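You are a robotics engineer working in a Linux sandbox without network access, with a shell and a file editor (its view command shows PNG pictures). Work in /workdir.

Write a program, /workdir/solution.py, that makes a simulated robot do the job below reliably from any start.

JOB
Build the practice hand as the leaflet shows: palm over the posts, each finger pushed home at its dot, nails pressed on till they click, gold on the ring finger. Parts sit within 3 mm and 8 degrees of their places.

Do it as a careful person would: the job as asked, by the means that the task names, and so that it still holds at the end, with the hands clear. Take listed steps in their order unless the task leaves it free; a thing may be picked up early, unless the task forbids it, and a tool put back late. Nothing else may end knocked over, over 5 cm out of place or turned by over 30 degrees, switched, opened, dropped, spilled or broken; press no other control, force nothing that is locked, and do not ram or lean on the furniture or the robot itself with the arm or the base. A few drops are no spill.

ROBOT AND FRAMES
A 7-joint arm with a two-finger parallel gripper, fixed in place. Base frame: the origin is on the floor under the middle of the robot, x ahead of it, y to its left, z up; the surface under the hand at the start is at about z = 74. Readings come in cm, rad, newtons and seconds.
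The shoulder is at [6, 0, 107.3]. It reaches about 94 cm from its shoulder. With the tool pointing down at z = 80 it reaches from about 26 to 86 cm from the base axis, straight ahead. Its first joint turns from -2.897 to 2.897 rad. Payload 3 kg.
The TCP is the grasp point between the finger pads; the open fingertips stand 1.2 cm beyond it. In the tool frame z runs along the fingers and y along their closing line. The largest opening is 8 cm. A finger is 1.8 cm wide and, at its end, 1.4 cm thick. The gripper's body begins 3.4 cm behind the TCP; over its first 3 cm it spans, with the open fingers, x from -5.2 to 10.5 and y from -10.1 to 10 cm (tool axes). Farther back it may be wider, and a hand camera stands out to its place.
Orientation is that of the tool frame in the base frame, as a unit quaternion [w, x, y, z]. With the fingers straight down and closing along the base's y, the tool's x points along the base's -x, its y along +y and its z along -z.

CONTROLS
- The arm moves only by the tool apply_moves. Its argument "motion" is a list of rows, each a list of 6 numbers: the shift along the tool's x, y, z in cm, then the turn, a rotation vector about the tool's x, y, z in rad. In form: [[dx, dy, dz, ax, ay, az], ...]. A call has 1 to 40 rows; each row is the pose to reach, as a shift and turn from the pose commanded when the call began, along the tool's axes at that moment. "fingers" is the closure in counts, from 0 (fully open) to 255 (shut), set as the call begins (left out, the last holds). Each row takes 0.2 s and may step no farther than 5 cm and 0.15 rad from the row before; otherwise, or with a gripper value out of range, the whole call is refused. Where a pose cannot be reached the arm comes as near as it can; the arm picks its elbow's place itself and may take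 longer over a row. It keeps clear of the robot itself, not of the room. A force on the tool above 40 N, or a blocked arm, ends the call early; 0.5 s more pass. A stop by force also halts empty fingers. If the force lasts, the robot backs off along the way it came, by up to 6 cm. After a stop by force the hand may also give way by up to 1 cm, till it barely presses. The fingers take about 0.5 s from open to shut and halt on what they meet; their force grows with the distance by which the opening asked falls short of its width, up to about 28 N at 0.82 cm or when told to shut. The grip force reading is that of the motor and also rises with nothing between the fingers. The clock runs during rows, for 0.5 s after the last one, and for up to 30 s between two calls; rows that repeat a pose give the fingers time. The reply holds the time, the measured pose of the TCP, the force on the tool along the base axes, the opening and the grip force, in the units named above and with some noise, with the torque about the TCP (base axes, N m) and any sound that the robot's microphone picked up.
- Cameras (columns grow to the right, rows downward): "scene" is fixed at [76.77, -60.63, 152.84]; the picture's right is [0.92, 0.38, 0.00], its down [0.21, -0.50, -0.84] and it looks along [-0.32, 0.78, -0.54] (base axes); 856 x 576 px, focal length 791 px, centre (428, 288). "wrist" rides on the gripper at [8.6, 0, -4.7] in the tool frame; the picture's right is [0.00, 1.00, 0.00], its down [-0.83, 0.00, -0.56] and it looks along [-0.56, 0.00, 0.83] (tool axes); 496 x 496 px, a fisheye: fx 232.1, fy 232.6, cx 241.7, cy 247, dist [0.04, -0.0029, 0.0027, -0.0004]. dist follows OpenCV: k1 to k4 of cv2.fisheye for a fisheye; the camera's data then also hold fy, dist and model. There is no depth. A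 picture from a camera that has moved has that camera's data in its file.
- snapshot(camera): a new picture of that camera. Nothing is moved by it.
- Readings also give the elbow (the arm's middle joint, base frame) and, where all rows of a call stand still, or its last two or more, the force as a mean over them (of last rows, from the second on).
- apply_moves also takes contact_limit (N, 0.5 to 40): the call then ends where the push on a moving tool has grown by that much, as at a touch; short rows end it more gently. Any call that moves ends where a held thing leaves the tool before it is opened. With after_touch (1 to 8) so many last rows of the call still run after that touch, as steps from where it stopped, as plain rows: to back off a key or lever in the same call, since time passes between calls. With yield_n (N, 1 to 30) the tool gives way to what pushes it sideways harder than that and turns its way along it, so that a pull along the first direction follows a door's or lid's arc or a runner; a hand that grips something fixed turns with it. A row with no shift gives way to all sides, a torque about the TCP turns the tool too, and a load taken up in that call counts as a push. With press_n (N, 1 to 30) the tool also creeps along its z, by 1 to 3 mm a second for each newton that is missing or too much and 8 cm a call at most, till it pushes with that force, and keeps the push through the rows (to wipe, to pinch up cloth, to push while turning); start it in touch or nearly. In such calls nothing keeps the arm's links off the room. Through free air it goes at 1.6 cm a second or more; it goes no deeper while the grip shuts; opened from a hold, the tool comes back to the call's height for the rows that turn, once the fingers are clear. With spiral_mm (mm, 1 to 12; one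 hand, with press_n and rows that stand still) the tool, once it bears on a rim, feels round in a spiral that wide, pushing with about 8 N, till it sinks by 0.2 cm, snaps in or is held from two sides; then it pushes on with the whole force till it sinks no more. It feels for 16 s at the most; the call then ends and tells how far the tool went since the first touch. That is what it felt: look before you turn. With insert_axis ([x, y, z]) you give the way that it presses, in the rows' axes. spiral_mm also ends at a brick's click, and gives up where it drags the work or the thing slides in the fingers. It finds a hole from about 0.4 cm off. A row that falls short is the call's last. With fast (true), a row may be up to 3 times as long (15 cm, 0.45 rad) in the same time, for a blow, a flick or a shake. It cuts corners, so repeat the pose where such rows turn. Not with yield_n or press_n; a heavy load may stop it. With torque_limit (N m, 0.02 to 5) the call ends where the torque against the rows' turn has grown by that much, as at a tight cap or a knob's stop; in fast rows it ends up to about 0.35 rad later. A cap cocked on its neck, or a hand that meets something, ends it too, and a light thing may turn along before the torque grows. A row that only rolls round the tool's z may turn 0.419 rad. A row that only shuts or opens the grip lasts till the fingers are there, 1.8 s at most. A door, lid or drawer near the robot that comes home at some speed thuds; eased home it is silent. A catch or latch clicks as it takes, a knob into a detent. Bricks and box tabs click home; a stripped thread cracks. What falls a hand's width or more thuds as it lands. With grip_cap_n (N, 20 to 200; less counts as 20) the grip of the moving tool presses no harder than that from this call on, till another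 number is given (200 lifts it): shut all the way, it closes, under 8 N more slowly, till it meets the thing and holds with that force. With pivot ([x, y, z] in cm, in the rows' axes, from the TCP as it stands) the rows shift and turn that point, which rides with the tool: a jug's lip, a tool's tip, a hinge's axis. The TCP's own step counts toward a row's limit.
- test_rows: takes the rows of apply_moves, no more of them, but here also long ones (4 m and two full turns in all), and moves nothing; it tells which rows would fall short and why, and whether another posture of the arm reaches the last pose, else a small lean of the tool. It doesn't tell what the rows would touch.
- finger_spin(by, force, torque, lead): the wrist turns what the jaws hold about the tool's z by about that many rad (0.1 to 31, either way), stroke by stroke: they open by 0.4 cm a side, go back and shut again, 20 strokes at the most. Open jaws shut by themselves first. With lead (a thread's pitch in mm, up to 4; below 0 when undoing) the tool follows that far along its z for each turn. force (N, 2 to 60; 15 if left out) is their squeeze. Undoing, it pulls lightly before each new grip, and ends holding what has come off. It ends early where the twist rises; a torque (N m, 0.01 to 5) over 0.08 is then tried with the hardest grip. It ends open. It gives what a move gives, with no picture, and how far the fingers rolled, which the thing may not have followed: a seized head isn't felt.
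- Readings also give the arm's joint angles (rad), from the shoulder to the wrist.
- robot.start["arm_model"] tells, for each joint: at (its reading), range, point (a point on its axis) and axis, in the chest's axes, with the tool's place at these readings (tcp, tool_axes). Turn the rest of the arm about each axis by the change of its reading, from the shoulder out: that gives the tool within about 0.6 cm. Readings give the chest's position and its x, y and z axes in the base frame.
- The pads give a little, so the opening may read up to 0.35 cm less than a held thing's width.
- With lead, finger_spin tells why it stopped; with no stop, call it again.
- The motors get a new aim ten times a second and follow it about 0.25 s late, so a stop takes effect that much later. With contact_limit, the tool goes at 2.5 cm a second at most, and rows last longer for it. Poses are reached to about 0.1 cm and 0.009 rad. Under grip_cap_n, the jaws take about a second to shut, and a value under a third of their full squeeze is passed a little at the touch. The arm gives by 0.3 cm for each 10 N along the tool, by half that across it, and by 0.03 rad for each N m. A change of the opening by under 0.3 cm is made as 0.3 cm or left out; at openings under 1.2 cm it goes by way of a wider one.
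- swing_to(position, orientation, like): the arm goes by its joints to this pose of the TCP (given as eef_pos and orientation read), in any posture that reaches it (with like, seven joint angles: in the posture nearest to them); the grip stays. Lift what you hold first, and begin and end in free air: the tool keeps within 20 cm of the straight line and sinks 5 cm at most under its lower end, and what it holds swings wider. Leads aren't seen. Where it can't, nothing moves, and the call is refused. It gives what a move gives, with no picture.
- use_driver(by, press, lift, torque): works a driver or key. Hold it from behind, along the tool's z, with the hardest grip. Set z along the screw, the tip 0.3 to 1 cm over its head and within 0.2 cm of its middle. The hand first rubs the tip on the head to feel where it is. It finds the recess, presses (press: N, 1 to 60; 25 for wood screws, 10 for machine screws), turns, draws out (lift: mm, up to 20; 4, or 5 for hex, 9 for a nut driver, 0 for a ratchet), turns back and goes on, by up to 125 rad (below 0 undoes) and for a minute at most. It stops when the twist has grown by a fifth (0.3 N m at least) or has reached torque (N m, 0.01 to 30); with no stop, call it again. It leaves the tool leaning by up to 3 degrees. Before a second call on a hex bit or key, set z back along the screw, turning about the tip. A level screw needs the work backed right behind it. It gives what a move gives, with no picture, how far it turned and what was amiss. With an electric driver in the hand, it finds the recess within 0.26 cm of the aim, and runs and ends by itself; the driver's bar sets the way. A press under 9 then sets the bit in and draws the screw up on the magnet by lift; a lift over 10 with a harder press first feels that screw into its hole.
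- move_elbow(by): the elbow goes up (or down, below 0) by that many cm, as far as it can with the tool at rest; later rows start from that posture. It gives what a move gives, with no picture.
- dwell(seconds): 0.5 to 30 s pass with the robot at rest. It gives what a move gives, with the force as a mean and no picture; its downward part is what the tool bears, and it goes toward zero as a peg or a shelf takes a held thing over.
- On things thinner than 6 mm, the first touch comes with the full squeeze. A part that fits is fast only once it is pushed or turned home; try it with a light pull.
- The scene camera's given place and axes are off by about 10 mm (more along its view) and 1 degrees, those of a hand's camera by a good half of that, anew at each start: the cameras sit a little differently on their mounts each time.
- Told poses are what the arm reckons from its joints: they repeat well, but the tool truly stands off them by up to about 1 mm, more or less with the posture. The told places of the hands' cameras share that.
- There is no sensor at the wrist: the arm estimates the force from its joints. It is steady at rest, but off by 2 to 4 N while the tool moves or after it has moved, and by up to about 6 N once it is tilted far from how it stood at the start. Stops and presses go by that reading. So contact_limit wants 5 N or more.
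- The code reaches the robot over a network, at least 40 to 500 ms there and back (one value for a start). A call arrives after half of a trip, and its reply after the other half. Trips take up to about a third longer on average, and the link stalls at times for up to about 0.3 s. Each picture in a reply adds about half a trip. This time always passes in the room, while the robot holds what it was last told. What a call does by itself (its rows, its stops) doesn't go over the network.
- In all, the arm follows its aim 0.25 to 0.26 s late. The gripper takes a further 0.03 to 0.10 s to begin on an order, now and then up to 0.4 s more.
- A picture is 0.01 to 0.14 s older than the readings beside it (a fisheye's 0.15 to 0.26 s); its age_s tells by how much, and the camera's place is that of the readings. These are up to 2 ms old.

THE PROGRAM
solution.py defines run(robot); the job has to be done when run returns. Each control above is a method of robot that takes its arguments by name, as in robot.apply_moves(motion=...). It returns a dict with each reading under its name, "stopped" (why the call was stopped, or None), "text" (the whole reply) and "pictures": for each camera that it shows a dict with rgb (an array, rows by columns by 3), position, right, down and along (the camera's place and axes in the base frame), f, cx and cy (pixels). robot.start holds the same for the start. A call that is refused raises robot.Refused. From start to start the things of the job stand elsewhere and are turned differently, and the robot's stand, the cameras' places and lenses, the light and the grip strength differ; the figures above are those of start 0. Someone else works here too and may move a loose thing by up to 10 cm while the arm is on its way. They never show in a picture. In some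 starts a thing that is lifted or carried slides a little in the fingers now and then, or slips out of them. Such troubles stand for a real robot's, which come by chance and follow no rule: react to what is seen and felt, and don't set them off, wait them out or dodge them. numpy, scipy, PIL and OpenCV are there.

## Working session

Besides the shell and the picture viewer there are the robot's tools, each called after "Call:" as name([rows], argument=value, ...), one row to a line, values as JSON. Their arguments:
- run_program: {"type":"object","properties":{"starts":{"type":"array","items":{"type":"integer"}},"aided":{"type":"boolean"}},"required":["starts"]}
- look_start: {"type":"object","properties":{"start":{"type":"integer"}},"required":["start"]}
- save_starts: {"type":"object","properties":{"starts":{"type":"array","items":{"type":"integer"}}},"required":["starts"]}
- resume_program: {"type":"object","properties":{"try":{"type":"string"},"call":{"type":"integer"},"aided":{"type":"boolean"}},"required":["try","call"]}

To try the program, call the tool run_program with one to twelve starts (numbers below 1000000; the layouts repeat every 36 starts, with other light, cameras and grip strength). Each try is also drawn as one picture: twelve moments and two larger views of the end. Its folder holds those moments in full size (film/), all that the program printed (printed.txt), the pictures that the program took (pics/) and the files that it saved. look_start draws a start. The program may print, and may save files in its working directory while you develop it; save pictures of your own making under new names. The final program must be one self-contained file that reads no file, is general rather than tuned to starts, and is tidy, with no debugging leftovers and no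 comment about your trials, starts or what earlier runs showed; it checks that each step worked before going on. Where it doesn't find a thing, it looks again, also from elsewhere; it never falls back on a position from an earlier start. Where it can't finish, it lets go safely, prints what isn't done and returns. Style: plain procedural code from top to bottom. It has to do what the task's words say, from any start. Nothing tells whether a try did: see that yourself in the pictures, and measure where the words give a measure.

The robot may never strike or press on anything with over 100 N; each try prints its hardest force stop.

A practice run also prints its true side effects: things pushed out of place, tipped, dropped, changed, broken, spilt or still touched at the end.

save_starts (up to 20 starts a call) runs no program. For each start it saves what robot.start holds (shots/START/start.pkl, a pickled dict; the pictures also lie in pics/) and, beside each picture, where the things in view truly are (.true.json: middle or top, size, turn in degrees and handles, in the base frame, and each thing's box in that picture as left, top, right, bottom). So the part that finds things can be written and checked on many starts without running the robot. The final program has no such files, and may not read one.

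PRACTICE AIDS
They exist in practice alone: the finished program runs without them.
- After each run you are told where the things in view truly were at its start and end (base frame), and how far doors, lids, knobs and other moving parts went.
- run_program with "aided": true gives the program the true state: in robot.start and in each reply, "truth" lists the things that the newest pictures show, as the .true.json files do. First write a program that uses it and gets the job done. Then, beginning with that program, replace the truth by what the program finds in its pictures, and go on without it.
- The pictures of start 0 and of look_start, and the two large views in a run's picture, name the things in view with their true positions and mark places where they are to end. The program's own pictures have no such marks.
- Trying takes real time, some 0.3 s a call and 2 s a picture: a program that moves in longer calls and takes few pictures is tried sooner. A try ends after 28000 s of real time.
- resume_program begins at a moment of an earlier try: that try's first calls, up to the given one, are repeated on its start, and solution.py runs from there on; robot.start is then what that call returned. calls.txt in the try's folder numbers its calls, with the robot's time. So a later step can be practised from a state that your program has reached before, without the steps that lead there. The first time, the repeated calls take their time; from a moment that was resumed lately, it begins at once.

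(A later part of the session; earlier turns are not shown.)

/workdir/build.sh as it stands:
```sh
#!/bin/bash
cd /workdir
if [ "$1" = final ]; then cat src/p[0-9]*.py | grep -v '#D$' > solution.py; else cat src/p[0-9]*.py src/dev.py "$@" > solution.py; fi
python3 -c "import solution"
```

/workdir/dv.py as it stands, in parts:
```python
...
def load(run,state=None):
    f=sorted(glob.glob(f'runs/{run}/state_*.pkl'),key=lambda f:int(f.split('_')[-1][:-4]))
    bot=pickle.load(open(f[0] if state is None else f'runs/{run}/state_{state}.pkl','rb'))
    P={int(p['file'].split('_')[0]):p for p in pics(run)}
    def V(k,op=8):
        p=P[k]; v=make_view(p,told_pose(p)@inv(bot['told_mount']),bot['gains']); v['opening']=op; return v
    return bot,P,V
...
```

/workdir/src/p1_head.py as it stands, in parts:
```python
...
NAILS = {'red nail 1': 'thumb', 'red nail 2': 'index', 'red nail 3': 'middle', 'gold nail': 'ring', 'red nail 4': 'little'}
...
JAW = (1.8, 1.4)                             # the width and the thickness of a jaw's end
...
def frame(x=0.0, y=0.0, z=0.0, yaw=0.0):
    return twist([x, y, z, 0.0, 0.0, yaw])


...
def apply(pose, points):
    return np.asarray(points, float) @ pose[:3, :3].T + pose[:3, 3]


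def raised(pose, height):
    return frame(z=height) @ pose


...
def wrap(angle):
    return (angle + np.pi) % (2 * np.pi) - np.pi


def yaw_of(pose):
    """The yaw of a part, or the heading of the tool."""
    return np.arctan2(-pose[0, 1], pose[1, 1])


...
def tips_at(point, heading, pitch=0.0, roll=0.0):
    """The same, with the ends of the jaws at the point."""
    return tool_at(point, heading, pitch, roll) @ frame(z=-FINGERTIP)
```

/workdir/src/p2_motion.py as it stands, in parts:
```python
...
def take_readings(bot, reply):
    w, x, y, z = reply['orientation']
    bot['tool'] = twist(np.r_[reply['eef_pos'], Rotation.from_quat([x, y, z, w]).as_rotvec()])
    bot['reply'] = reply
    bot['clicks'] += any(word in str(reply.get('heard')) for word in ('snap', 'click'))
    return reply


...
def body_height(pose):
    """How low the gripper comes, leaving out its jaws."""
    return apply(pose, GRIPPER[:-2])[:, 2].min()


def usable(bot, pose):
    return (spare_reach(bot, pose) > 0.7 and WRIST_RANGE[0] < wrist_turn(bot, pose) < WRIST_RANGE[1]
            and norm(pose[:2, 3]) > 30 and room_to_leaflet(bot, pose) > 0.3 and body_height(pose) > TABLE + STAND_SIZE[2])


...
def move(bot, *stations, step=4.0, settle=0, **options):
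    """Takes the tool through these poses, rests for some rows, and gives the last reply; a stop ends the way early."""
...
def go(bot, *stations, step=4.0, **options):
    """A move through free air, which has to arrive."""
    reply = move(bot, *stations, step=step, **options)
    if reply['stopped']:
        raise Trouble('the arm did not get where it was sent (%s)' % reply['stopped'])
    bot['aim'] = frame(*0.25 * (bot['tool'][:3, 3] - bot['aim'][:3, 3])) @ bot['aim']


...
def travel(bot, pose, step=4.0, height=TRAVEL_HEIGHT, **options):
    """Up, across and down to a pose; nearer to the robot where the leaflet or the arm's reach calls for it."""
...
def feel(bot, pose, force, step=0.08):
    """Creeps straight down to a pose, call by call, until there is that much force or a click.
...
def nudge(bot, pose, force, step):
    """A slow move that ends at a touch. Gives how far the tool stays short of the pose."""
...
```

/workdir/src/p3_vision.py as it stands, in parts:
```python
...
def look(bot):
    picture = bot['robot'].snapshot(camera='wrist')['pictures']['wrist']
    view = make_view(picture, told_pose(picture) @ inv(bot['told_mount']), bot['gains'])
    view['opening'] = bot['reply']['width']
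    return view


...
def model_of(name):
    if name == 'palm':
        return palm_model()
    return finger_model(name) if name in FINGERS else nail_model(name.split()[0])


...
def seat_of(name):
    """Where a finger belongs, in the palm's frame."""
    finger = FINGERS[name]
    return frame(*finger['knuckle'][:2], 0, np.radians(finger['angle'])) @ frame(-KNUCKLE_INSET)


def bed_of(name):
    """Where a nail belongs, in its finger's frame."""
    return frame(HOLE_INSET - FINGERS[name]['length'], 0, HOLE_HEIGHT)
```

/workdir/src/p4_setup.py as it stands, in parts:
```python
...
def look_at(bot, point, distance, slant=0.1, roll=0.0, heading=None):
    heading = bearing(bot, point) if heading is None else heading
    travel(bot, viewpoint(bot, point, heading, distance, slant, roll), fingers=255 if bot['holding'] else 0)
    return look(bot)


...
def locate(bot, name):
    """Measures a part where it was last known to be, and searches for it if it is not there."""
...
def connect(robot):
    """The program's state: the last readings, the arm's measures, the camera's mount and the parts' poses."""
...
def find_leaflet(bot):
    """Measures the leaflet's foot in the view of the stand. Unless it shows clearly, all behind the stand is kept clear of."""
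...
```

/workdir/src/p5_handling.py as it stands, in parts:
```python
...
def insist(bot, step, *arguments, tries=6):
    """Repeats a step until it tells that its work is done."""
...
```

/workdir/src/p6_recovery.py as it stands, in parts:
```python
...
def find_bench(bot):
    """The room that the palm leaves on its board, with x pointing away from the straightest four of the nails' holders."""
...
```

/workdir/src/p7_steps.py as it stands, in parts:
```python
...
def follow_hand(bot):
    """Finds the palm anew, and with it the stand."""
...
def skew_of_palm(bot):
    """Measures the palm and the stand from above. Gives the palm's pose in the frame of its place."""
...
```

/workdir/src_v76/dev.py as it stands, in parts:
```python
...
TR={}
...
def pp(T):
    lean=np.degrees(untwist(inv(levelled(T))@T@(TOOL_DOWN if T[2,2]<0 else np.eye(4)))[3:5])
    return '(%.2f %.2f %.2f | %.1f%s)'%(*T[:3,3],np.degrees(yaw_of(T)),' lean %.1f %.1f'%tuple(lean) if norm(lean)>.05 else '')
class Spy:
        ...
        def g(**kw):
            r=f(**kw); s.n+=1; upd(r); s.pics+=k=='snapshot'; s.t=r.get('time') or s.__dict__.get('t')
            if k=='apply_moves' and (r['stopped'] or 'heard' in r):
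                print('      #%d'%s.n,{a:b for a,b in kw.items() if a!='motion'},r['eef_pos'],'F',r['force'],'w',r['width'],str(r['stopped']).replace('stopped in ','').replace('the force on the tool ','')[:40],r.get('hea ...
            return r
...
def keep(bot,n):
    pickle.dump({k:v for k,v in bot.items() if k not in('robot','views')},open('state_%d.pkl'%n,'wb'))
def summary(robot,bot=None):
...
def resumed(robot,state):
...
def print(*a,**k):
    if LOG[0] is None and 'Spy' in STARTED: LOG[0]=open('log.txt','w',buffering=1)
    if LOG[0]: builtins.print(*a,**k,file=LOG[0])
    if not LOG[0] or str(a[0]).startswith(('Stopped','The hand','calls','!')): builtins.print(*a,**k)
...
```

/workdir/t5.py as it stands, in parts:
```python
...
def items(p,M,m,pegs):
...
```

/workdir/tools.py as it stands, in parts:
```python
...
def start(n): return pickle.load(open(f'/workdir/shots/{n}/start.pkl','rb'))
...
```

```bash
cd /workdir && cp solution.py solution_077.py && ls runs/077_start167 runs/077_start167/film && head -c 1500 runs/077_start167/printed.txt; ls runs/077_start167/pics | tail -5; grep -n "left the tool" runs/077_start167/calls.txt | cut -c1-250
```

```text
runs/077_start167:
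calls.txt
film
film.png
pics
printed.txt
solution.py

runs/077_start167/film:
00_0s.png
01_52s.png
02_114s.png
03_239s.png
04_372s.png
05_578s.png
06_799s.png
07_993s.png
08_1229s.png
09_1684s.png
10_2085s.png
11_2462s.png
Trying again: the ring finger is not where it was
Trying again: the arm did not get where it was sent (stopped in row 16: the held thing left the tool; the commanded pose is now the measured one)
Trying again: the arm did not get where it was sent (stopped in row 6: the held thing left the tool; the commanded pose is now the measured one)
Trying again: the arm did not get where it was sent (stopped in row 6: the held thing left the tool; the commanded pose is now the measured one)
Trying again: the arm did not get where it was sent (stopped in row 9: the held thing left the tool; the commanded pose is now the measured one)
Trying again: the arm did not get where it was sent (stopped in row 19: the held thing left the tool; the commanded pose is now the measured one)
Trying again: the jaws did not get the red nail 4
Trying again: the jaws did not get the red nail 4
Trying again: the jaws met something on the way down to the red nail 4
Trying again: the jaws did not get the red nail 4
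Trying again: the jaws did not get the red nail 4
Trying again: the jaws did not get the red nail 4
Trying again: the jaws met something on the way down to the red nail 4
Trying again: the jaws did not get the red nail 4
Trying again: the jaws met something on the way down to the red nail 4
Trying again: the jaws did not get the red nail 4
Trying again: the jaws met something on the way down to the red nail 4
Trying again: the jaws did not get the red nail 4
Trying again: the jaws did not get the 983_wrist.png
992_wrist.json
992_wrist.png
994_wrist.json
994_wrist.png
```

View /workdir/runs/077_start167/film.png

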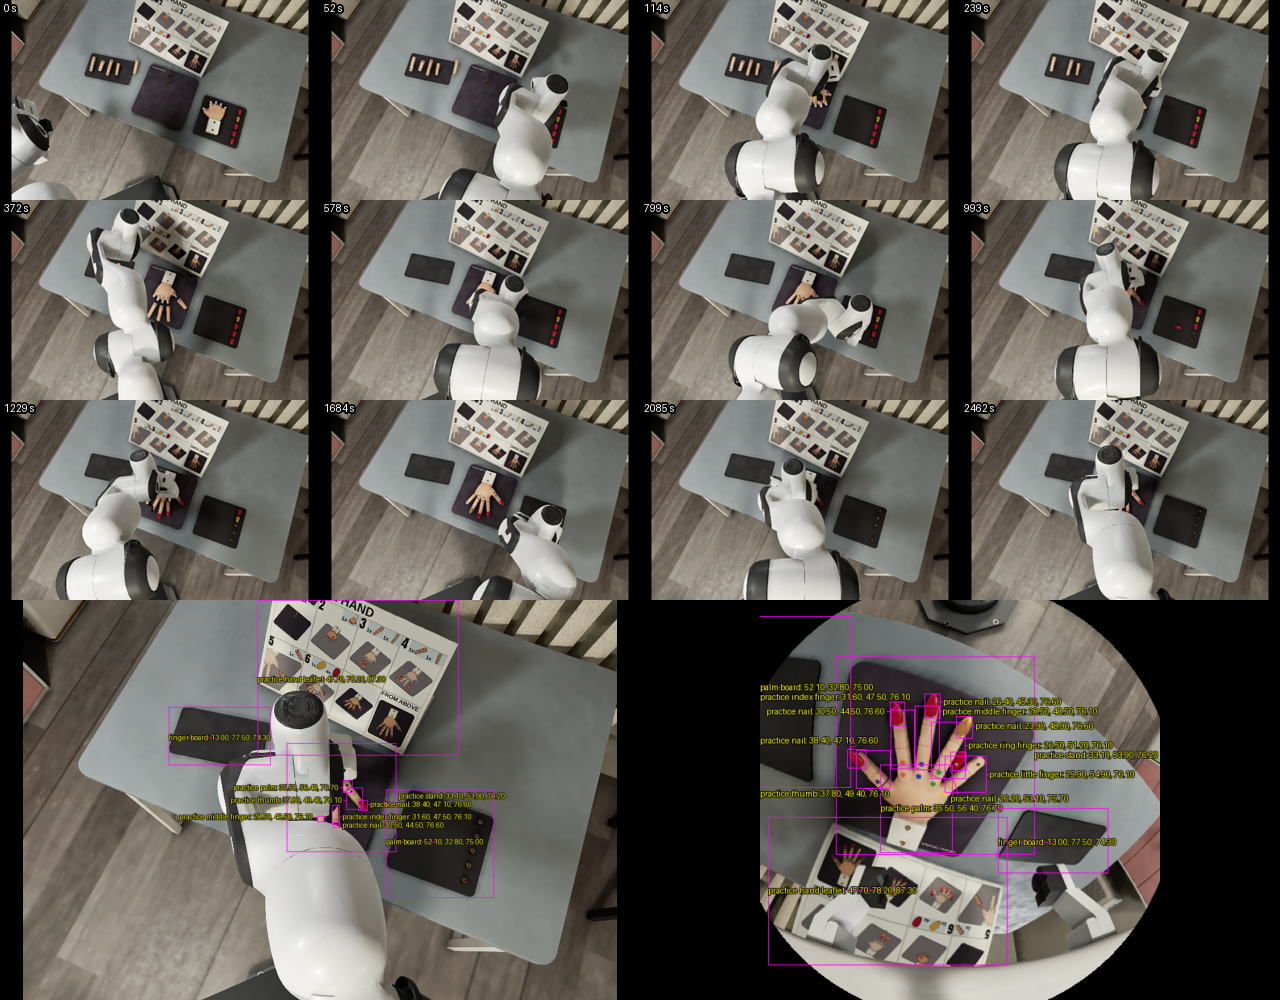

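```bash
cd /workdir && head -3 runs/077_start167/calls.txt | cut -c1-250; ls runs/077_start167/pics/*.png | sed 's/.*\///; s/_wrist.png//' | sort -n | tr '\n' ' ' | tail -c 700; echo; sed -n 690,860p runs/077_start167/calls.txt | cut -c1-110 | awk '{printf "%s | ", $0} END{print ""}' | head -c 7000; cat show.py
```

```text
1 3.6 s apply_moves
2 4.1 s snapshot
3 6.2 s apply_moves
315 318 320 322 324 334 336 338 350 352 354 356 358 372 374 376 378 380 382 389 406 408 432 434 437 439 441 443 445 454 456 458 461 463 465 467 481 483 485 487 505 507 509 511 513 515 521 539 541 560 563 565 567 569 571 573 579 597 599 616 618 620 622 624 626 628 635 686 688 706 708 710 713 715 717 719 728 730 732 734 736 738 740 755 757 759 761 784 786 788 790 792 794 803 805 807 809 811 813 815 818 830 832 834 836 838 850 852 854 857 859 872 874 876 878 880 892 894 896 898 900 903 912 914 923 925 933 935 941 943 952 954 962 964 972 974 981 983 992 994 1001 1003 1011 1013 1019 1021 1029 1031 1040 1042 1050 1052 1060 1062 1071 1073 1081 1084 1092 1094 1102 1104 1112 1114 1122 1124 1133 1135 
690 1532.1 s apply_moves | 691 1534.2 s move_elbow | 692 1539.2 s apply_moves | 693 1539.7 s snapshot | 694 1543.5 s apply_moves | 695 1544.0 s snapshot | 696 1548.6 s apply_moves | 697 1549.1 s snapshot | 698 1552.9 s apply_moves | 699 1553.4 s snapshot | 700 1560.9 s apply_moves | 701 1564.1 s apply_moves | 702 1565.6 s apply_moves | 703 1571.8 s apply_moves | 704 1573.2 s apply_moves | 705 1574.9 s apply_moves | 706 1576.6 s apply_moves | 707 1578.2 s apply_moves | 708 1582.7 s apply_moves | 709 1584.9 s apply_moves | 710 1587.5 s apply_moves | 711 1589.8 s apply_moves | 712 1592.2 s apply_moves | 713 1594.8 s apply_moves | 714 1596.3 s apply_moves | 715 1597.9 s apply_moves | 716 1599.5 s apply_moves | 717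 1601.1 s apply_moves | 718 1602.7 s apply_moves | 719 1604.5 s apply_moves | 720 1610.8 s apply_moves | 721 1611.2 s snapshot | 722 1614.8 s apply_moves | 723 1615.3 s snapshot | 724 1619.6 s apply_moves | 725 1620.0 s snapshot | 726 1623.9 s apply_moves | 727 1624.3 s snapshot | 728 1628.3 s apply_moves | 729 1628.7 s snapshot | 730 1635.0 s apply_moves | 731 1635.4 s snapshot | 732 1637.0 s apply_moves | 733 1639.2 s apply_moves | 734 1640.8 s apply_moves | 735 1642.5 s apply_moves | 736 1645.2 s apply_moves | 737 1646.5 s apply_moves | 738 1648.1 s apply_moves | 739 1653.9 s apply_moves | 740 1654.4 s snapshot | 741 1657.9 s apply_moves | 742 1658.4 s snapshot | 743 1662.9 s apply_moves | 744 1663.3 s snapshot | 745 1667.3 s apply_moves | 746 1667.8 s snapshot | 747 1671.2 s apply_moves | 748 1671.7 s snapshot | 749 1675.4 s apply_moves | 750 1675.8 s snapshot | 751 1679.6 s apply_moves | 752 1680.0 s snapshot | 753 1684.0 s apply_moves | 754 1684.5 s snapshot | 755 1690.4 s apply_moves | 756 1691.9 s apply_moves | 757 1694.1 s apply_moves | 758 1695.6 s apply_moves | 759 1701.6 s apply_moves | 760 1704.6 s apply_moves | 761 1707.4 s apply_moves | 762 1710.5 s apply_moves | 763 1712.2 s apply_moves | 764 1714.1 s apply_moves | 765 1719.1 s apply_moves | 766 1719.5 s snapshot | 767 1723.1 s apply_moves | 768 1723.6 s snapshot | 769 1728.1 s apply_moves | 770 1728.6 s snapshot | 771 1732.4 s apply_moves | 772 1732.9 s snapshot | 773 1736.8 s apply_moves | 774 1737.3 s snapshot | 775 1740.7 s apply_moves | 776 1742.5 s apply_moves | 777 1744.1 s apply_moves | 778 1745.8 s apply_moves | 779 1747.3 s apply_moves | 780 1748.8 s apply_moves | 781 1750.4 s apply_moves | 782 1752.0 s apply_moves | 783 1754.7 s apply_moves | 784 1757.1 s apply_moves | 785 1761.7 s apply_moves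 | 786 1762.2 s snapshot | 787 1765.8 s apply_moves | 788 1766.2 s snapshot | 789 1770.7 s apply_moves | 790 1771.1 s snapshot | 791 1775.1 s apply_moves | 792 1775.5 s snapshot | 793 1779.3 s apply_moves | 794 1779.9 s snapshot | 795 1783.3 s apply_moves | 796 1785.2 s apply_moves | 797 1786.8 s apply_moves | 798 1788.4 s apply_moves | 799 1789.9 s apply_moves | 800 1791.5 s apply_moves | 801 1793.1 s apply_moves | 802 1794.6 s apply_moves | 803 1796.2 s apply_moves | 804 1799.4 s apply_moves | 805 1801.8 s apply_moves | 806 1806.4 s apply_moves | 807 1806.9 s snapshot | 808 1810.6 s apply_moves | 809 1811.1 s snapshot | 810 1815.7 s apply_moves | 811 1816.2 s snapshot | 812 1820.2 s apply_moves | 813 1820.7 s snapshot | 814 1824.6 s apply_moves | 815 1825.1 s snapshot | 816 1828.6 s apply_moves | 817 1830.3 s apply_moves | 818 1831.9 s apply_moves | 819 1833.6 s apply_moves | 820 1835.3 s apply_moves | 821 1836.8 s apply_moves | 822 1838.5 s apply_moves | 823 1840.1 s apply_moves | 824 1842.9 s apply_moves | 825 1845.3 s apply_moves | 826 1849.9 s apply_moves | 827 1850.3 s snapshot | 828 1853.9 s apply_moves | 829 1854.4 s snapshot | 830 1858.8 s apply_moves | 831 1859.3 s snapshot | 832 1863.3 s apply_moves | 833 1863.7 s snapshot | 834 1867.6 s apply_moves | 835 1868.2 s snapshot | 836 1874.3 s apply_moves | 837 1874.8 s snapshot | 838 1876.4 s apply_moves | 839 1878.6 s apply_moves | 840 1880.1 s apply_moves | 841 1881.9 s apply_moves | 842 1886.4 s apply_moves | 843 1887.9 s apply_moves | 844 1889.5 s apply_moves | 845 1894.3 s apply_moves | 846 1894.8 s snapshot | 847 1898.6 s apply_moves | 848 1899.0 s snapshot | 849 1906.2 s apply_moves | 850 1907.7 s apply_moves | 851 1909.2 s apply_moves | 852 1910.6 s apply_moves | 853 1912.2 s apply_moves | 854 1913.8 s apply_moves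 | 855 1915.8 s apply_moves | 856 1920.4 s apply_moves | 857 1920.8 s snapshot | 858 1924.6 s apply_moves | 859 1925.0 s snapshot | 860 1931.8 s apply_moves | 
import sys
from tools import *
run=sys.argv[1]; a=int(sys.argv[2]); b=int(sys.argv[3]); crop=int(sys.argv[4]) if len(sys.argv)>4 else 0
P=pics(run)[a:b]; cols=int(sys.argv[5]) if len(sys.argv)>5 else 4
cy=int(sys.argv[6]) if len(sys.argv)>6 else 170
ims=[p['rgb'][max(cy-crop,0):max(cy-crop,0)+2*crop,242-crop:242+crop] if crop else p['rgb'] for p in P]
sheet([label(up(i.copy(),1200/cols/i.shape[1]),p['file'][:3]) for i,p in zip(ims,P)],cols,'tmp/a.png')
```

```bash
cd /workdir && cat > showp.py <<'EOF'
import sys,cv2,numpy as np
run=sys.argv[1]; ids=sys.argv[2].split(','); crop=int(sys.argv[3]); cols=int(sys.argv[4]); cy=int(sys.argv[5]) if len(sys.argv)>5 else 190
ims=[]
for i in ids:
    im=cv2.imread('runs/%s/pics/%03d_wrist.png'%(run,int(i)))
    im=im[max(cy-crop,0):max(cy-crop,0)+2*crop,242-crop:242+crop]
    im=cv2.resize(im,(1200//cols,)*2,interpolation=cv2.INTER_CUBIC)
    cv2.putText(im,i,(4,16),0,0.55,(0,255,255),1); ims.append(im)
while len(ims)%cols: ims.append(ims[0]*0)
cv2.imwrite('tmp/a.png',np.vstack([np.hstack(ims[k:k+cols]) for k in range(0,len(ims),cols)]))
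EOF
python3 showp.py 077_start167 728,732,755,759,784,790,803,809,830,836,850,857,872,878,892,898,912,923,952,1133 110 5
```

```text
(no output)
```

View /workdir/tmp/a.png

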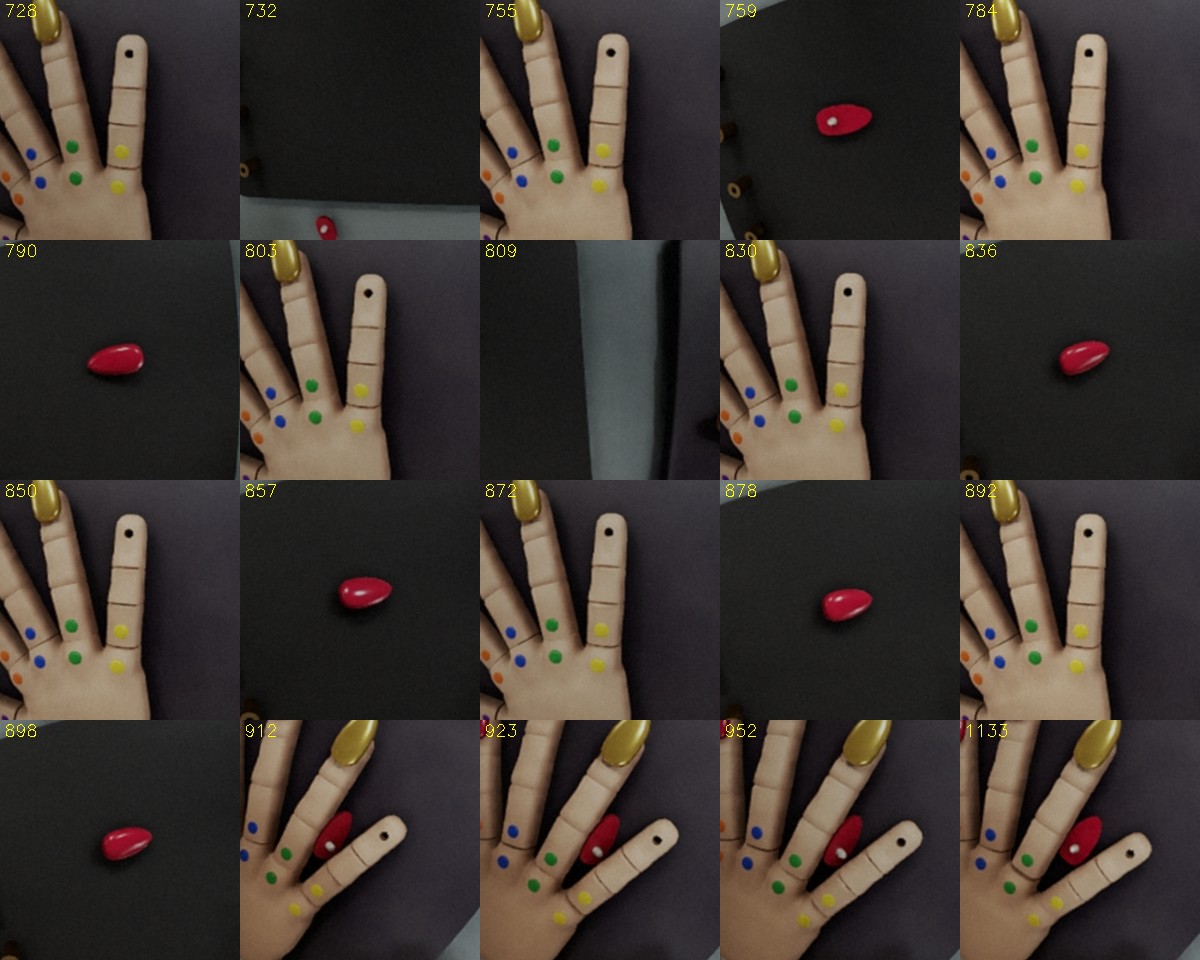

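Call:
save_starts(starts=[167])

```text
shots/167: start.pkl, pics/000_scene.true.json, pics/000_wrist.true.json
```

```bash
cd /workdir && cat src/exp35.py src/exp36.py src/exp31.py; cat sub.py brief.sh short.sh; ls shots/167
```

```text
def run(robot):
    global hover_over_hole
    for f,l in STATES:
        if norm(np.array(pickle.load(open(f,'rb'))['reply']['eef_pos'])-robot.start['eef_pos'])<1: break
    robot,bot=resumed(robot,f)
    pose=frame(l[0],l[1],74,np.radians(l[2]+90))@frame(-9.45); guess=at_height(bot['stand'],TABLE)@frame(19)
    true=pose@frame(-.5,offset(guess,pose)[1]); fake=at_height(bot['stand'],TABLE)@frame(15.3); bot['leaflet']=fake
    real=hover_over_hole; done=[]
    def hover_over_hole(bot,name,held):
        if name in done or len(done)>=len(SPOTS): return real(bot,name,held)
        done.append(name); bot['leaflet']=true
        x,y,a=SPOTS[len(done)-1]
        carry(bot,name,held,bot['stand']@frame(x,y,.6,np.radians(a))@frame(.6))
        send(bot,[bot['aim']]*3,fingers=0); bot['holding']=None
        print('===== dropped',name,robot.n,pp(inv(bot['stand'])@bot['parts'][name])); keep(bot,robot.n)
        go(bot,raised(bot['aim'],6)); bot['leaflet']=fake
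        raise Trouble('dropped on purpose')
    for s in all_steps()[11:]: go_on(robot,bot,[s],24)
SPOTS=[(12.3,-13.5,0),(13.2,-13.4,20),(10,-13.5,0)]
STATES=[('/workdir/runs/062_start138/state_254.pkl',(89.8,12.7,-90)), ('/workdir/runs/062_start142/state_341.pkl',(56.6,70.3,-50)), ('/workdir/runs/062_start139/state_235.pkl',(58.1,67.9,-50))]
def run(robot):
    global free_lane
    robot,bot=resumed(robot,'/workdir/runs/074_start138/state_37.pkl')
    go(bot,raised(bot['aim'],6)); bot['leaflet']=at_height(bot['stand'],TABLE)@frame(15.3)
    free_lane=lambda *a:None
    def step(bot):
        nail=locate(bot,'red nail 1'); print('! at',pp(inv(bot['stand'])@nail))
        if norm(offset(nail,bot['bench'])[:2])<4: return True
        to_bench(bot,'red nail 1'); return False
    go_on(robot,bot,[('tug',step,())],8)
def run(robot):
    robot=Spy(robot); bot=connect(robot)
    insist(bot, find_stand, tries=2)
    insist(bot, calibrate, tries=3)
    measure_bare_table(bot); keep(bot,robot.n)
    ks=[k for k in TR if 'leaflet' in k]
    if ks:
        t=TR[ks[0]]; F=inv(bot['leaflet'])@frame(*t['centre'][:2],74,np.radians(t['yaw']+90)); e=apply(F,[(-9.65,-21,0),(-9.65,21,0)])
        ys,pr=bot['bare']; m=(ys>e[0,1])&(ys<e[1,1]); gap=(np.interp(ys,e[:,1],e[:,0])-pr)
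        print('! foot',e[:,:2].round(1).tolist(),t.get('size'),'gap min %.1f'%gap[m].min(),'at -13: %.1f'%np.interp(-13,ys,gap),pr[44:160:12])
    else: print('! no leaflet',list(TR))
def sub(f,a,b):
    f='/workdir/src/'+f; s=open(f).read(); assert s.count(a)==1,(f,a,s.count(a)); open(f,'w').write(s.replace(a,b))
def subdef(f,name,new):
    import re
    f='/workdir/src/'+f; s=open(f).read(); a=s.index('def %s('%name); m=re.search(r'\n\n\n(?=\S)|\Z',s[a:]); b=a+m.start()
    open(f,'w').write(s[:a]+new.strip('\n')+(s[b:] if s[b:].strip() else '\n\n\n' if not f.endswith('p7_steps.py') else '\n'))
#!/bin/bash
for d in "$@"; do echo "## $d"; grep "=====\|Trying\|UPSET\|limit at\|thud\|TRUE\|Stopped\|left the tool" runs/$d/log.txt | grep -v "last check" | sed 's/===== the /= /' | cut -c1-150; done
#!/bin/bash
grep -v -e elbow -e refit -e 'loose fit' -e ' inspect ' -e 'inspected palm' -e calib -e '   hand' -e '   finger' -e 'was asked' -e confirm -e ' sink ' -e ' rolled' runs/$1/log.txt | awk '/feel/{last=$0; next} {if(last){print last; last=""} print}' | awk "/${2:-dropped}/{p=1} p" | cut -c1-${3:-110}
pics
start.pkl
```

```bash
cd /workdir && cat > src/exp37.py <<'EOF'
def run(robot):
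    now=robot.start; robot=Spy(robot); robot.start=pickle.load(open('/workdir/shots/167/start.pkl','rb'))
    bot=connect(robot); take_readings(bot,now); bot['aim']=bot['tool']
    insist(bot, find_stand, tries=2); insist(bot, calibrate, tries=3); find_leaflet(bot)
    palm=bot['parts']['palm']
    bot['holders']=[np.array([x,y,76.0])+0.6*bot['stand'][:3,0] for x,y in [(52.1,22.1),(54.5,24.8),(57,27.4),(59.4,30.1),(61.8,32.7)]]
    bot['parts']['palm']=frame(49.2,35.9,74.6,np.radians(230))@frame(4.75,1.2); bot['bench']=find_bench(bot); bot['parts']['palm']=palm
    follow_hand(bot); skew_of_palm(bot)
    for n,f in NAILS.items():
        bot['parts'][f]=bot['parts']['palm']@seat_of(f); bot['upset'][f]=False; bot['parts'][n]=bot['parts'][f]@bed_of(f); bot['upset'][n]=False
    bot['clicks']=4; bot['clicks_before']['red nail 4']=4
    bot['parts']['red nail 4']=frame(26.2,53.1,75.7)
    locate(bot,'red nail 4'); print('! nail',pp(inv(bot['parts']['palm'])@bot['parts']['red nail 4']))
    for f in ('ring','little'): print('!',f,pp(inv(bot['parts'][f])@bot['parts']['red nail 4']))
    keep(bot,0)
    h=yaw_of(bot['parts']['palm'])-np.radians(15)
    look_at(bot,bot['parts']['red nail 4'][:3,3],10,1.0,0,h)
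    summary(robot,bot)
EOF
./build.sh src/exp37.py
```

```text
(no output)
```

Call:
resume_program(try="077_start167", call=844, aided=true)

```text
start 167: the program ran to its end; ended at 1996 s after 42 calls; force stops 0; side effects: none; picture: runs/079_start167/film.png
truly, at the start (base frame, cm): practice stand middle [33.1, 53.8, 76.2], turned -43.0 degrees; practice palm middle [49.2, 35.9, 75.9], turned 140.0 degrees; practice ring finger middle [5.9, 82.5, 75.4], turned -32.0 degrees; practice thumb middle [9.7, 79.9, 75.4], turned -39.0 degrees; practice middle finger middle [13.1, 77.5, 75.4], turned -35.0 degrees; practice little finger middle [16.4, 75.1, 75.4], turned -30.0 degrees; practice index finger middle [25.3, 73.1, 74.8], turned -34.0 degrees; practice nail middle [52.1, 22.1, 76.0], turned -43.0 degrees; practice nail middle [54.5, 24.8, 76.0], turned -43.0 degrees; practice nail middle [57.0, 27.4, 76.0], turned -43.0 degrees; practice nail middle [59.4, 30.1, 76.0], turned -43.0 degrees; practice nail middle [61.8, 32.7, 76.0], turned -43.0 degrees
truly, at the end (base frame, cm): practice stand middle [33.1, 53.8, 76.2], turned -43.0 degrees; practice palm middle [35.5, 56.3, 76.7], turned -43.0 degrees; practice ring finger middle [26.6, 51.2, 76.1], turned -51.0 degrees; practice thumb middle [37.9, 49.3, 76.1], turned 16.0 degrees; practice middle finger middle [28.6, 48.3, 76.1], turned -35.0 degrees; practice little finger middle [25.9, 54.4, 76.1], turned -66.0 degrees; practice index finger middle [31.7, 47.4, 76.1], turned -21.0 degrees; practice nail middle [38.5, 47.0, 76.6], turned 14.0 degrees; practice nail middle [30.5, 44.4, 76.6], turned -21.0 degrees; practice nail middle [26.4, 45.2, 76.6], turned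 -36.0 degrees; practice nail middle [23.9, 49.0, 76.6], turned -52.0 degrees; practice nail middle [26.6, 53.0, 75.9], turned 121.0 degrees; practice hand leaflet middle [47.7, 78.2, 87.3], turned -52.0 degrees; finger board middle [13.0, 77.5, 74.3], turned -34.0 degrees; palm board middle [52.1, 32.8, 75.0], turned -43.0 degrees
! nail (-12.64 2.98 0.30 | -6.5)
! ring (-1.99 1.52 0.30 | 1.0)
! little (-2.44 -1.38 0.30 | 16.5)
calls 42 pics 21 sim 1994.9 real 77
```

```bash
cd /workdir && ls runs/079_start167/pics/*.png | sed 's/.*\///; s/_wrist.png//' | sort -n | tr '\n' ' '; tail -22 runs/079_start167/log.txt | cut -c1-150; ids=$(ls runs/079_start167/pics/*wrist.png | sed 's/.*\///; s/_wrist.png//' | sort -n | tail -4 | head -3 | tr '\n' ',' | sed 's/,$//'); python3 showp.py 079_start167 $ids 110 3 215
```

```text
913 915 917 919 921 923 925 927 929 931 933 935 937 939 941 943 946 948 950 952 954 leaflet 0.95 (18.36 7.72 -1.30 | -7.5)
   inspect palm [0.88 0.95] (37.95 60.48 75.26 | 46.0)
   loose fit 0.97 (37.81 60.59 75.26 | 47.0 lean -0.1 -0.0)
      refit 0.0 0.82 (37.81 60.59 75.26 | 47.0)
   inspected palm  (37.81 60.59 75.26 | 47.0) err (-0.03 0.04 -0.04 | 0.0)
   hand 0.97 0.98 (37.81 60.61 75.31 | 47.1) err (-0.03 0.05 0.01 | 0.1)
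   stand edges 0.87 (33.11 53.88 75.15 | 46.9)
   inspect red nail 4 [0.74 0.43] (27.05 53.31 75.70 | 39.0)
   loose fit 0.54 (26.80 53.33 76.41 | 65.1 lean 26.7 -34.8)
   rolled red nail 4 [0.9  0.88] (26.08 52.59 75.61 | -154.2)
   rolled fit 0.75 (27.13 53.26 75.81 | 24.9 lean -56.5 -16.9)
   inspected red nail 4 UPSET (27.01 53.38 75.61 | 40.6) err (-1.15 -0.12 0.21 | -170.4)
! nail (-12.64 2.98 0.30 | -6.5)
! ring (-1.99 1.52 0.30 | 1.0)
! little (-2.44 -1.38 0.30 | 16.5)
TRUE palm (0.12 -0.03 0.00 | -0.0)
TRUE ring (0.16 0.12 0.00 | -0.5) nail (0.16 0.12 0.10 | -1.5)
TRUE middle (0.05 -0.07 0.00 | 0.5) nail (0.09 -0.08 0.10 | -0.5)
TRUE little (0.02 0.04 0.00 | 0.0) nail (1.58 -1.59 -1.10 | -173.0)
TRUE index (0.08 0.01 0.00 | -0.5) nail (0.09 0.08 0.10 | -0.5)
TRUE thumb (-0.16 -0.05 0.00 | -0.5) nail (-0.15 0.00 0.10 | -2.5)
calls 42 pics 21 sim 1994.9 real 77
```

View /workdir/tmp/a.png

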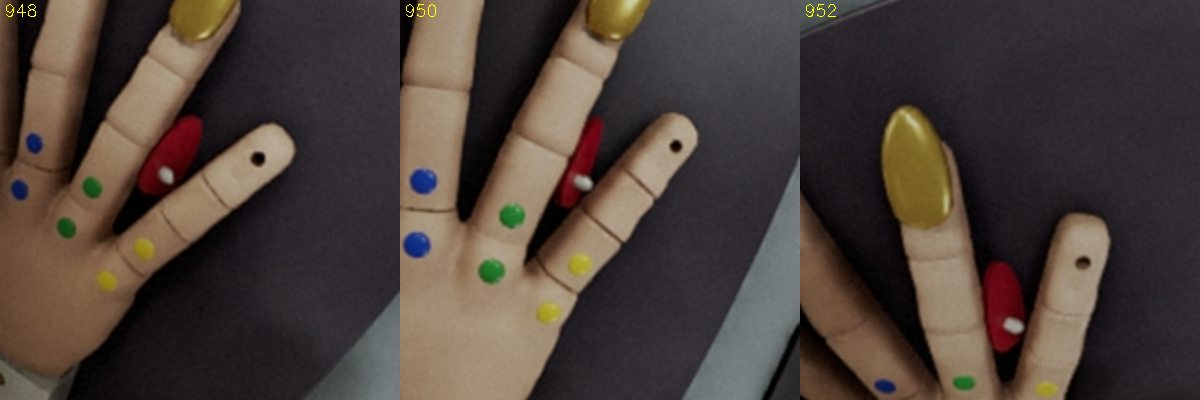

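```bash
cd /workdir && tail -2 runs/079_start167/calls.txt && cat > src/exp38.py <<'EOF'
def groove_of(bot,point):
    order=list(NAILS.values())
    gs=[]
    for a,b in zip(order,order[1:]):
        A,B=(bot['parts']['palm']@seat_of(f) for f in (a,b))
        gs.append(frame(*(A[:3,3]+B[:3,3])/2,yaw_of(A)+wrap(yaw_of(B)-yaw_of(A))/2))
    return min(gs,key=lambda g:abs(apply(inv(g),point)[1]))
def truenail(bot,g):
    ks=[k for k in TR if k.startswith('nail')]; k=min(ks,key=lambda k:TR[k]['centre'][2])
    return apply(inv(g),TR[k]['centre']).round(2),TR[k]['foot_top_z'],TR[k]['yaw']
def run(robot):
    robot,bot=resumed(robot,'/workdir/runs/079_start167/state_0.pkl'); name='red nail 4'
    for k in range(3):
        c=apply(bot['parts'][name],model_of(name)['centre']); g=groove_of(bot,c); x=apply(inv(g),c)[0]
        print('! at',apply(inv(g),c).round(2))
        if x<-5.5: break
        if MODE=='wedge':
            for h in (np.pi/2,-np.pi/2):
                over=g@tips_at((x-0.8,0,1.0),h,-0.65)@frame(-JAW[0]/2)
                if usable(bot,raised(over,-.6)): break
            fingers=255
        else:
            over=g@tips_at((x-0.6,0,1.0),0,0.1,0.2)@frame(0,4.7); fingers=0
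        print('! usable',usable(bot,raised(over,-.6)),body_height(raised(over,-.6))-75.3)
        travel(bot,raised(over,2.0),fingers=fingers)
        go(bot,raised(over,.7),step=.4)
        feel(bot,raised(over,-.9),5)
        look(bot)
        for j in range(4):
            down=bot['aim'][:3,:3].T@[0,0,-1]
            r=move(bot,frame(*-1.0*g[:3,0])@bot['aim'],step=.15)
            print('! drag',(bot['tool'][:3,3]-over[:3,3]).round(2),r['force'],r['stopped'])
            look(bot)
        go(bot,raised(bot['aim'],3),step=.5)
        TR.clear(); locate(bot,name); print('! true',truenail(bot,g))
    summary(robot,bot)
MODE='wedge'
EOF
./build.sh src/exp38.py
```

```text
885 1994.9 s apply_moves
886 1995.4 s snapshot
```

```bash
cd /workdir && sed -i 's/@frame(-JAW\[0\]\/2)/@frame(JAW[0]\/2)/' src/exp38.py && ./build.sh src/exp38.py
```

```text
(no output)
```

Call:
resume_program(try="079_start167", call=885, aided=true)

```text
start 167: the program ran to its end; ended at 2153 s after 83 calls; force stops 0; side effects: none; picture: runs/080_start167/film.png
truly, at the start (base frame, cm): practice stand middle [33.1, 53.8, 76.2], turned -43.0 degrees; practice palm middle [49.2, 35.9, 75.9], turned 140.0 degrees; practice ring finger middle [5.9, 82.5, 75.4], turned -32.0 degrees; practice thumb middle [9.7, 79.9, 75.4], turned -39.0 degrees; practice middle finger middle [13.1, 77.5, 75.4], turned -35.0 degrees; practice little finger middle [16.4, 75.1, 75.4], turned -30.0 degrees; practice index finger middle [25.3, 73.1, 74.8], turned -34.0 degrees; practice nail middle [52.1, 22.1, 76.0], turned -43.0 degrees; practice nail middle [54.5, 24.8, 76.0], turned -43.0 degrees; practice nail middle [57.0, 27.4, 76.0], turned -43.0 degrees; practice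 nail middle [59.4, 30.1, 76.0], turned -43.0 degrees; practice nail middle [61.8, 32.7, 76.0], turned -43.0 degrees
truly, at the end (base frame, cm): practice stand middle [33.1, 53.8, 76.2], turned -43.0 degrees; practice palm middle [35.5, 56.2, 76.6], turned -42.0 degrees; practice ring finger middle [26.7, 50.6, 76.1], turned -46.0 degrees; practice thumb middle [37.9, 49.3, 76.1], turned 15.0 degrees; practice middle finger middle [28.6, 48.3, 76.1], turned -36.0 degrees; practice little finger middle [25.9, 54.4, 76.1], turned -67.0 degrees; practice index finger middle [31.7, 47.4, 76.1], turned -22.0 degrees; practice nail middle [38.5, 47.0, 76.6], turned 13.0 degrees; practice nail middle [30.5, 44.4, 76.6], turned -22.0 degrees; practice nail middle [26.4, 45.2, 76.6], turned -37.0 degrees; practice nail middle [24.2, 48.2, 76.6], turned -46.0 degrees; practice nail middle [26.9, 52.9, 75.7], turned 140.0 degrees; practice hand leaflet middle [47.7, 78.2, 87.3], turned -52.0 degrees; finger board middle [13.0, 77.5, 74.3], turned -34.0 degrees; palm board middle [52.1, 32.8, 75.0], turned -43.0 degrees
! at [-2.98  0.01  0.5 ]
! usable True 1.4650257976602319
! drag [-0.87 -0.49 -0.32] [-1.6, -1.2, 0.5] None
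! drag [-1.76 -1.   -0.3 ] [-0.4, -0.3, 2.3] None
! drag [-2.62 -1.52 -0.32] [-2.1, -0.4, 0.5] None
! drag [-3.45 -2.06 -0.3 ] [-0.9, -0.8, 0.7] None
! true (array([-2.86, -0.06,  0.59]), [75.0, 76.9], 129.0)
! at [-2.97 -0.03  0.62]
! usable True 1.4650257976602319
! drag [-0.86 -0.58 -0.37] [0.1, -0.5, 1.6] None
! drag [-1.67 -1.06 -0.31] [1.5, -0.7, 1.7] None
! drag [-2.61 -1.63 -0.34] [0.8, -1.3, -1.3] None
! drag [-3.36 -2.16 -0.31] [1.1, 0.5, -1.8] None
! true (array([-2.91, -0.15,  0.59]), [75.0, 76.8], 133.0)
! at [-2.92 -0.06  0.49]
! usable True 1.4650257976602319
! drag [-0.91 -0.6  -0.58] [-2.1, -0.4, 1.7] None
! drag [-1.72 -1.08 -0.59] [-0.2, -0.9, -0.5] None
! drag [-2.59 -1.57 -0.6 ] [-1.0, -0.9, -1.0] None
! drag [-3.41 -2.17 -0.59] [-1.2, -1.5, -1.5] None
! true (array([-2.74, -0.25,  0.39]), [75.1, 76.4], 140.0)
calls 83 pics 22 sim 2152.4 real 124
```

```bash
cd /workdir && grep "feel\|!" runs/080_start167/log.txt | head -50 | cut -c1-100; ids=$(ls runs/080_start167/pics/*wrist.png | sed 's/.*\///; s/_wrist.png//' | sort -n | head -15 | tr '\n' ',' | sed 's/,$//'); python3 showp.py 080_start167 $ids 110 5 250
```

```text
! at [-2.98  0.01  0.5 ]
! usable True 1.4650257976602319
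      feel [-0.01 -0.1   1.56] [-0.4 -0.5  0.2] [0. 0.]
      feel [-0.04 -0.06  1.44] [-0.1 -1.   0.6] [0. 0.]
      feel [0.   0.03 1.31] [-0.8 -1.1  1.2] [0. 0.]
      feel [0.   0.03 1.23] [-1.7 -0.5  1. ] [0. 0.]
      feel [0.   0.01 1.13] [-2.3 -0.7  0.5] [0. 0.]
      feel [0.01 0.03 1.03] [-1.   0.3  0.6] [0. 0.]
      feel [-0.1   0.07  0.92] [-1.1  0.6  1. ] [0. 0.]
      feel [-0.08  0.05  0.83] [-1.1  0.2  0.7] [0. 0.]
      feel [-0.09  0.07  0.77] [-0.6 -0.1  1.4] [0. 0.]
      feel [-0.06  0.12  0.74] [-0.4 -0.4  6.1] [0. 0.]
! drag [-0.87 -0.49 -0.32] [-1.6, -1.2, 0.5] None
! drag [-1.76 -1.   -0.3 ] [-0.4, -0.3, 2.3] None
! drag [-2.62 -1.52 -0.32] [-2.1, -0.4, 0.5] None
! drag [-3.45 -2.06 -0.3 ] [-0.9, -0.8, 0.7] None
! true (array([-2.86, -0.06,  0.59]), [75.0, 76.9], 129.0)
! at [-2.97 -0.03  0.62]
! usable True 1.4650257976602319
      feel [-0.09 -0.01  1.53] [ 0.1 -0.3  0.3] [0. 0.]
      feel [-0.09 -0.01  1.42] [ 0.1 -0.1  0.1] [0. 0.]
      feel [ 0.01 -0.05  1.32] [-0.3 -0.6  0.8] [0. 0.]
      feel [ 0.02 -0.04  1.22] [-0.8  0.   0.9] [0. 0.]
      feel [ 0.03 -0.03  1.14] [-1.1 -0.4  0.8] [0. 0.]
      feel [ 0.02 -0.05  0.92] [-1.  -0.6  2.8] [0. 0.]
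      feel [ 0.02 -0.04  0.82] [-0.5  0.1  2.7] [0. 0.]
      feel [ 0.01 -0.03  0.73] [-0.9  0.   2.5] [0. 0.]
      feel [ 0.   -0.01  0.68] [-0.9  0.3  4.7] [0. 0.]
      feel [-0.01 -0.02  0.65] [-0.5 -0.1  5.5] [-0.01  0.01]
! drag [-0.86 -0.58 -0.37] [0.1, -0.5, 1.6] None
! drag [-1.67 -1.06 -0.31] [1.5, -0.7, 1.7] None
! drag [-2.61 -1.63 -0.34] [0.8, -1.3, -1.3] None
! drag [-3.36 -2.16 -0.31] [1.1, 0.5, -1.8] None
! true (array([-2.91, -0.15,  0.59]), [75.0, 76.8], 133.0)
! at [-2.92 -0.06  0.49]
! usable True 1.4650257976602319
      feel [ 0.02 -0.07  1.48] [-0.3 -0.4 -0.7] [0. 0.]
      feel [ 0.01 -0.06  1.41] [-0.6 -0.5 -0.2] [0. 0.]
      feel [ 0.02 -0.04  1.32] [ 0.4 -0.3 -0.3] [0. 0.]
      feel [ 0.01 -0.06  1.21] [ 0.7 -0.5 -0.3] [0. 0.]
      feel [ 0.02 -0.05  1.13] [ 0.7 -0.4 -0.1] [0. 0.]
      feel [ 0.04 -0.05  1.02] [ 0.3  0.1 -0.1] [0. 0.]
      feel [ 0.02 -0.07  0.91] [0.1 0.1 0.3] [0. 0.]
      feel [ 0.02 -0.05  0.83] [0.3 0.4 0.4] [0. 0.]
      feel [ 0.03 -0.05  0.73] [0.2 0.  0.4] [0. 0.]
      feel [ 0.06 -0.02  0.68] [ 1.  -0.4  2.1] [0. 0.]
      feel [0.05 0.   0.63] [ 1.2 -0.5  3. ] [0. 0.]
      feel [0.07 0.02 0.56] [3.6 0.  5. ] [0. 0.]
      feel [-0.03  0.    0.43] [-0.9 -0.8  5.1] [-0.01 -0.02]
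! drag [-0.91 -0.6  -0.58] [-2.1, -0.4, 1.7] None
```

View /workdir/tmp/a.png

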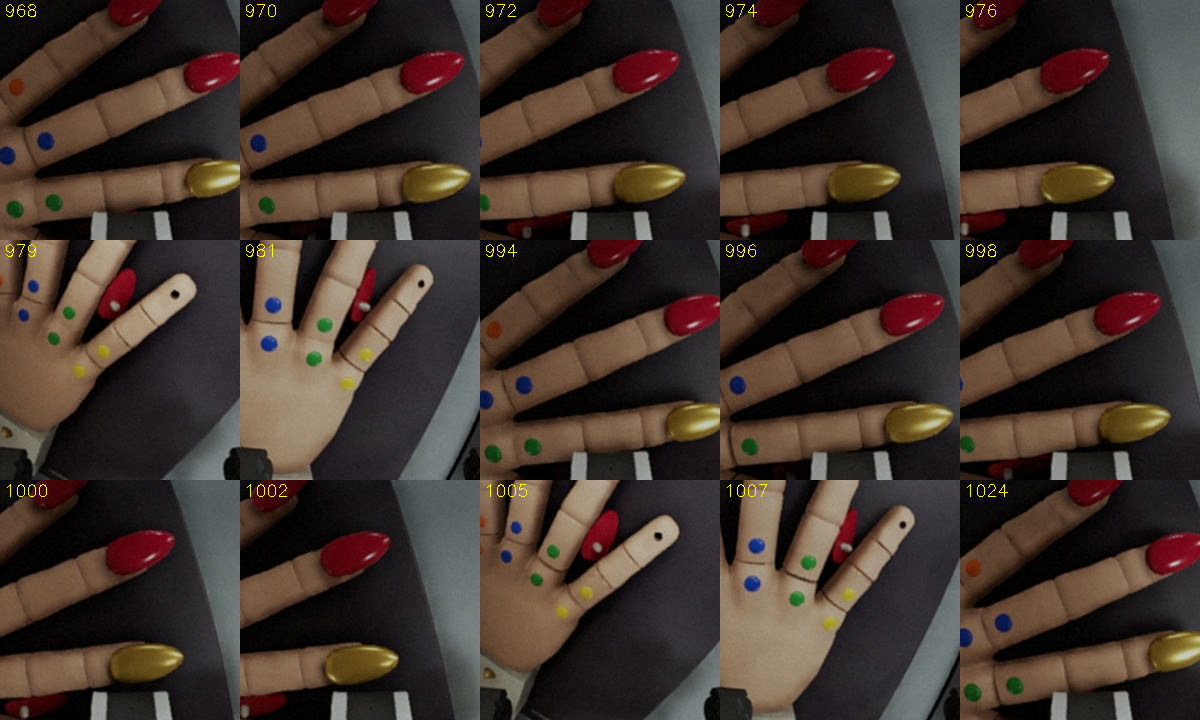

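```bash
cd /workdir && python3 - <<'EOF'
s=open('src/exp38.py').read()
a=s.index("        if MODE=='wedge':"); b=s.index("        go(bot,raised(bot['aim'],3)")
s=s[:a]+'''        over=g@tips_at((x-0.7,0,1.25),0)@frame(0,4.7)
        travel(bot,raised(frame(*-2.0*g[:3,0])@over,2.0),fingers=0)
        print('! down',nudge(bot,frame(*-2.0*g[:3,0])@over,6,.2))
        print('! in',nudge(bot,over,6,.15)); look(bot)
        feel(bot,raised(bot['aim'],-1.2),5)
        look(bot)
        for j in range(3):
            r=move(bot,frame(*-1.0*g[:3,0])@bot['aim'],step=.15)
            print('! drag',(bot['tool'][:3,3]-over[:3,3]).round(2),r['force'],r['stopped'])
            if j==0: look(bot)
'''+s[b:]
open('src/exp39.py','w').write(s)
EOF
./build.sh src/exp39.py
```

```text
(no output)
```

Call:
resume_program(try="079_start167", call=885, aided=true)

```text
start 167: the program ran to its end; ended at 2147 s after 74 calls; force stops 1, the hardest at 40 N; side effects: none; picture: runs/081_start167/film.png
truly, at the start (base frame, cm): practice stand middle [33.1, 53.8, 76.2], turned -43.0 degrees; practice palm middle [49.2, 35.9, 75.9], turned 140.0 degrees; practice ring finger middle [5.9, 82.5, 75.4], turned -32.0 degrees; practice thumb middle [9.7, 79.9, 75.4], turned -39.0 degrees; practice middle finger middle [13.1, 77.5, 75.4], turned -35.0 degrees; practice little finger middle [16.4, 75.1, 75.4], turned -30.0 degrees; practice index finger middle [25.3, 73.1, 74.8], turned -34.0 degrees; practice nail middle [52.1, 22.1, 76.0], turned -43.0 degrees; practice nail middle [54.5, 24.8, 76.0], turned -43.0 degrees; practice nail middle [57.0, 27.4, 76.0], turned -43.0 degrees; practice nail middle [59.4, 30.1, 76.0], turned -43.0 degrees; practice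 nail middle [61.8, 32.7, 76.0], turned -43.0 degrees
truly, at the end (base frame, cm): practice stand middle [33.1, 53.8, 76.2], turned -43.0 degrees; practice palm middle [35.6, 56.2, 76.7], turned -42.0 degrees; practice ring finger middle [26.8, 50.7, 76.1], turned -46.0 degrees; practice thumb middle [37.9, 49.3, 76.1], turned 14.0 degrees; practice middle finger middle [28.6, 48.3, 76.1], turned -36.0 degrees; practice little finger middle [25.9, 54.4, 76.1], turned -69.0 degrees; practice index finger middle [31.8, 47.4, 76.1], turned -22.0 degrees; practice nail middle [38.5, 47.0, 76.6], turned 12.0 degrees; practice nail middle [30.5, 44.4, 76.6], turned -23.0 degrees; practice nail middle [26.4, 45.2, 76.6], turned -38.0 degrees; practice nail middle [24.3, 48.4, 76.6], turned -47.0 degrees; practice nail middle [26.5, 52.5, 75.7], turned 131.0 degrees; practice hand leaflet middle [47.7, 78.2, 87.3], turned -52.0 degrees; finger board middle [13.0, 77.5, 74.3], turned -34.0 degrees; palm board middle [52.1, 32.8, 75.0], turned -43.0 degrees
! at [-2.98  0.01  0.5 ]
! down 0.04489469842401814
! in 0.037236377782680845
! drag [-0.86 -0.56 -1.06] [-1.7, 1.0, 4.2] None
! drag [-1.71 -1.11 -1.12] [-1.7, 0.0, 2.1] None
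! drag [-2.58 -1.61 -1.15] [0.1, 1.2, 2.1] None
! true (array([-3.  , -0.09,  0.59]), [75.0, 76.8], 137.0)
! at [-3.06 -0.13  0.55]
! down 0.02447300657295512
! in 0.01438697522371015
! drag [-0.71 -0.48 -1.03] [0.9, -1.2, 5.9] None
! drag [-1.69 -1.07 -1.18] [-2.6, -0.3, 1.3] None
! drag [-2.53 -1.59 -1.2 ] [-1.2, 1.5, 0.7] None
! true (array([-3.44, -0.05,  0.39]), [75.1, 76.3], 128.0)
! at [-3.49 -0.03  0.54]
! down 0.02466113483634912
! in 0.028749263250377532
! drag [-0.86 -0.54 -0.79] [-1.4, -1.9, 0.8] None
! drag [-1.69 -1.1  -0.84] [-2.4, -0.9, 1.1] None
! drag [-2.58 -1.56 -0.77] [-2.4, -1.8, 2.1] None
! true (array([-3.29, -0.38,  0.39]), [75.1, 76.3], 131.0)
calls 74 pics 16 sim 2146.5 real 133
```

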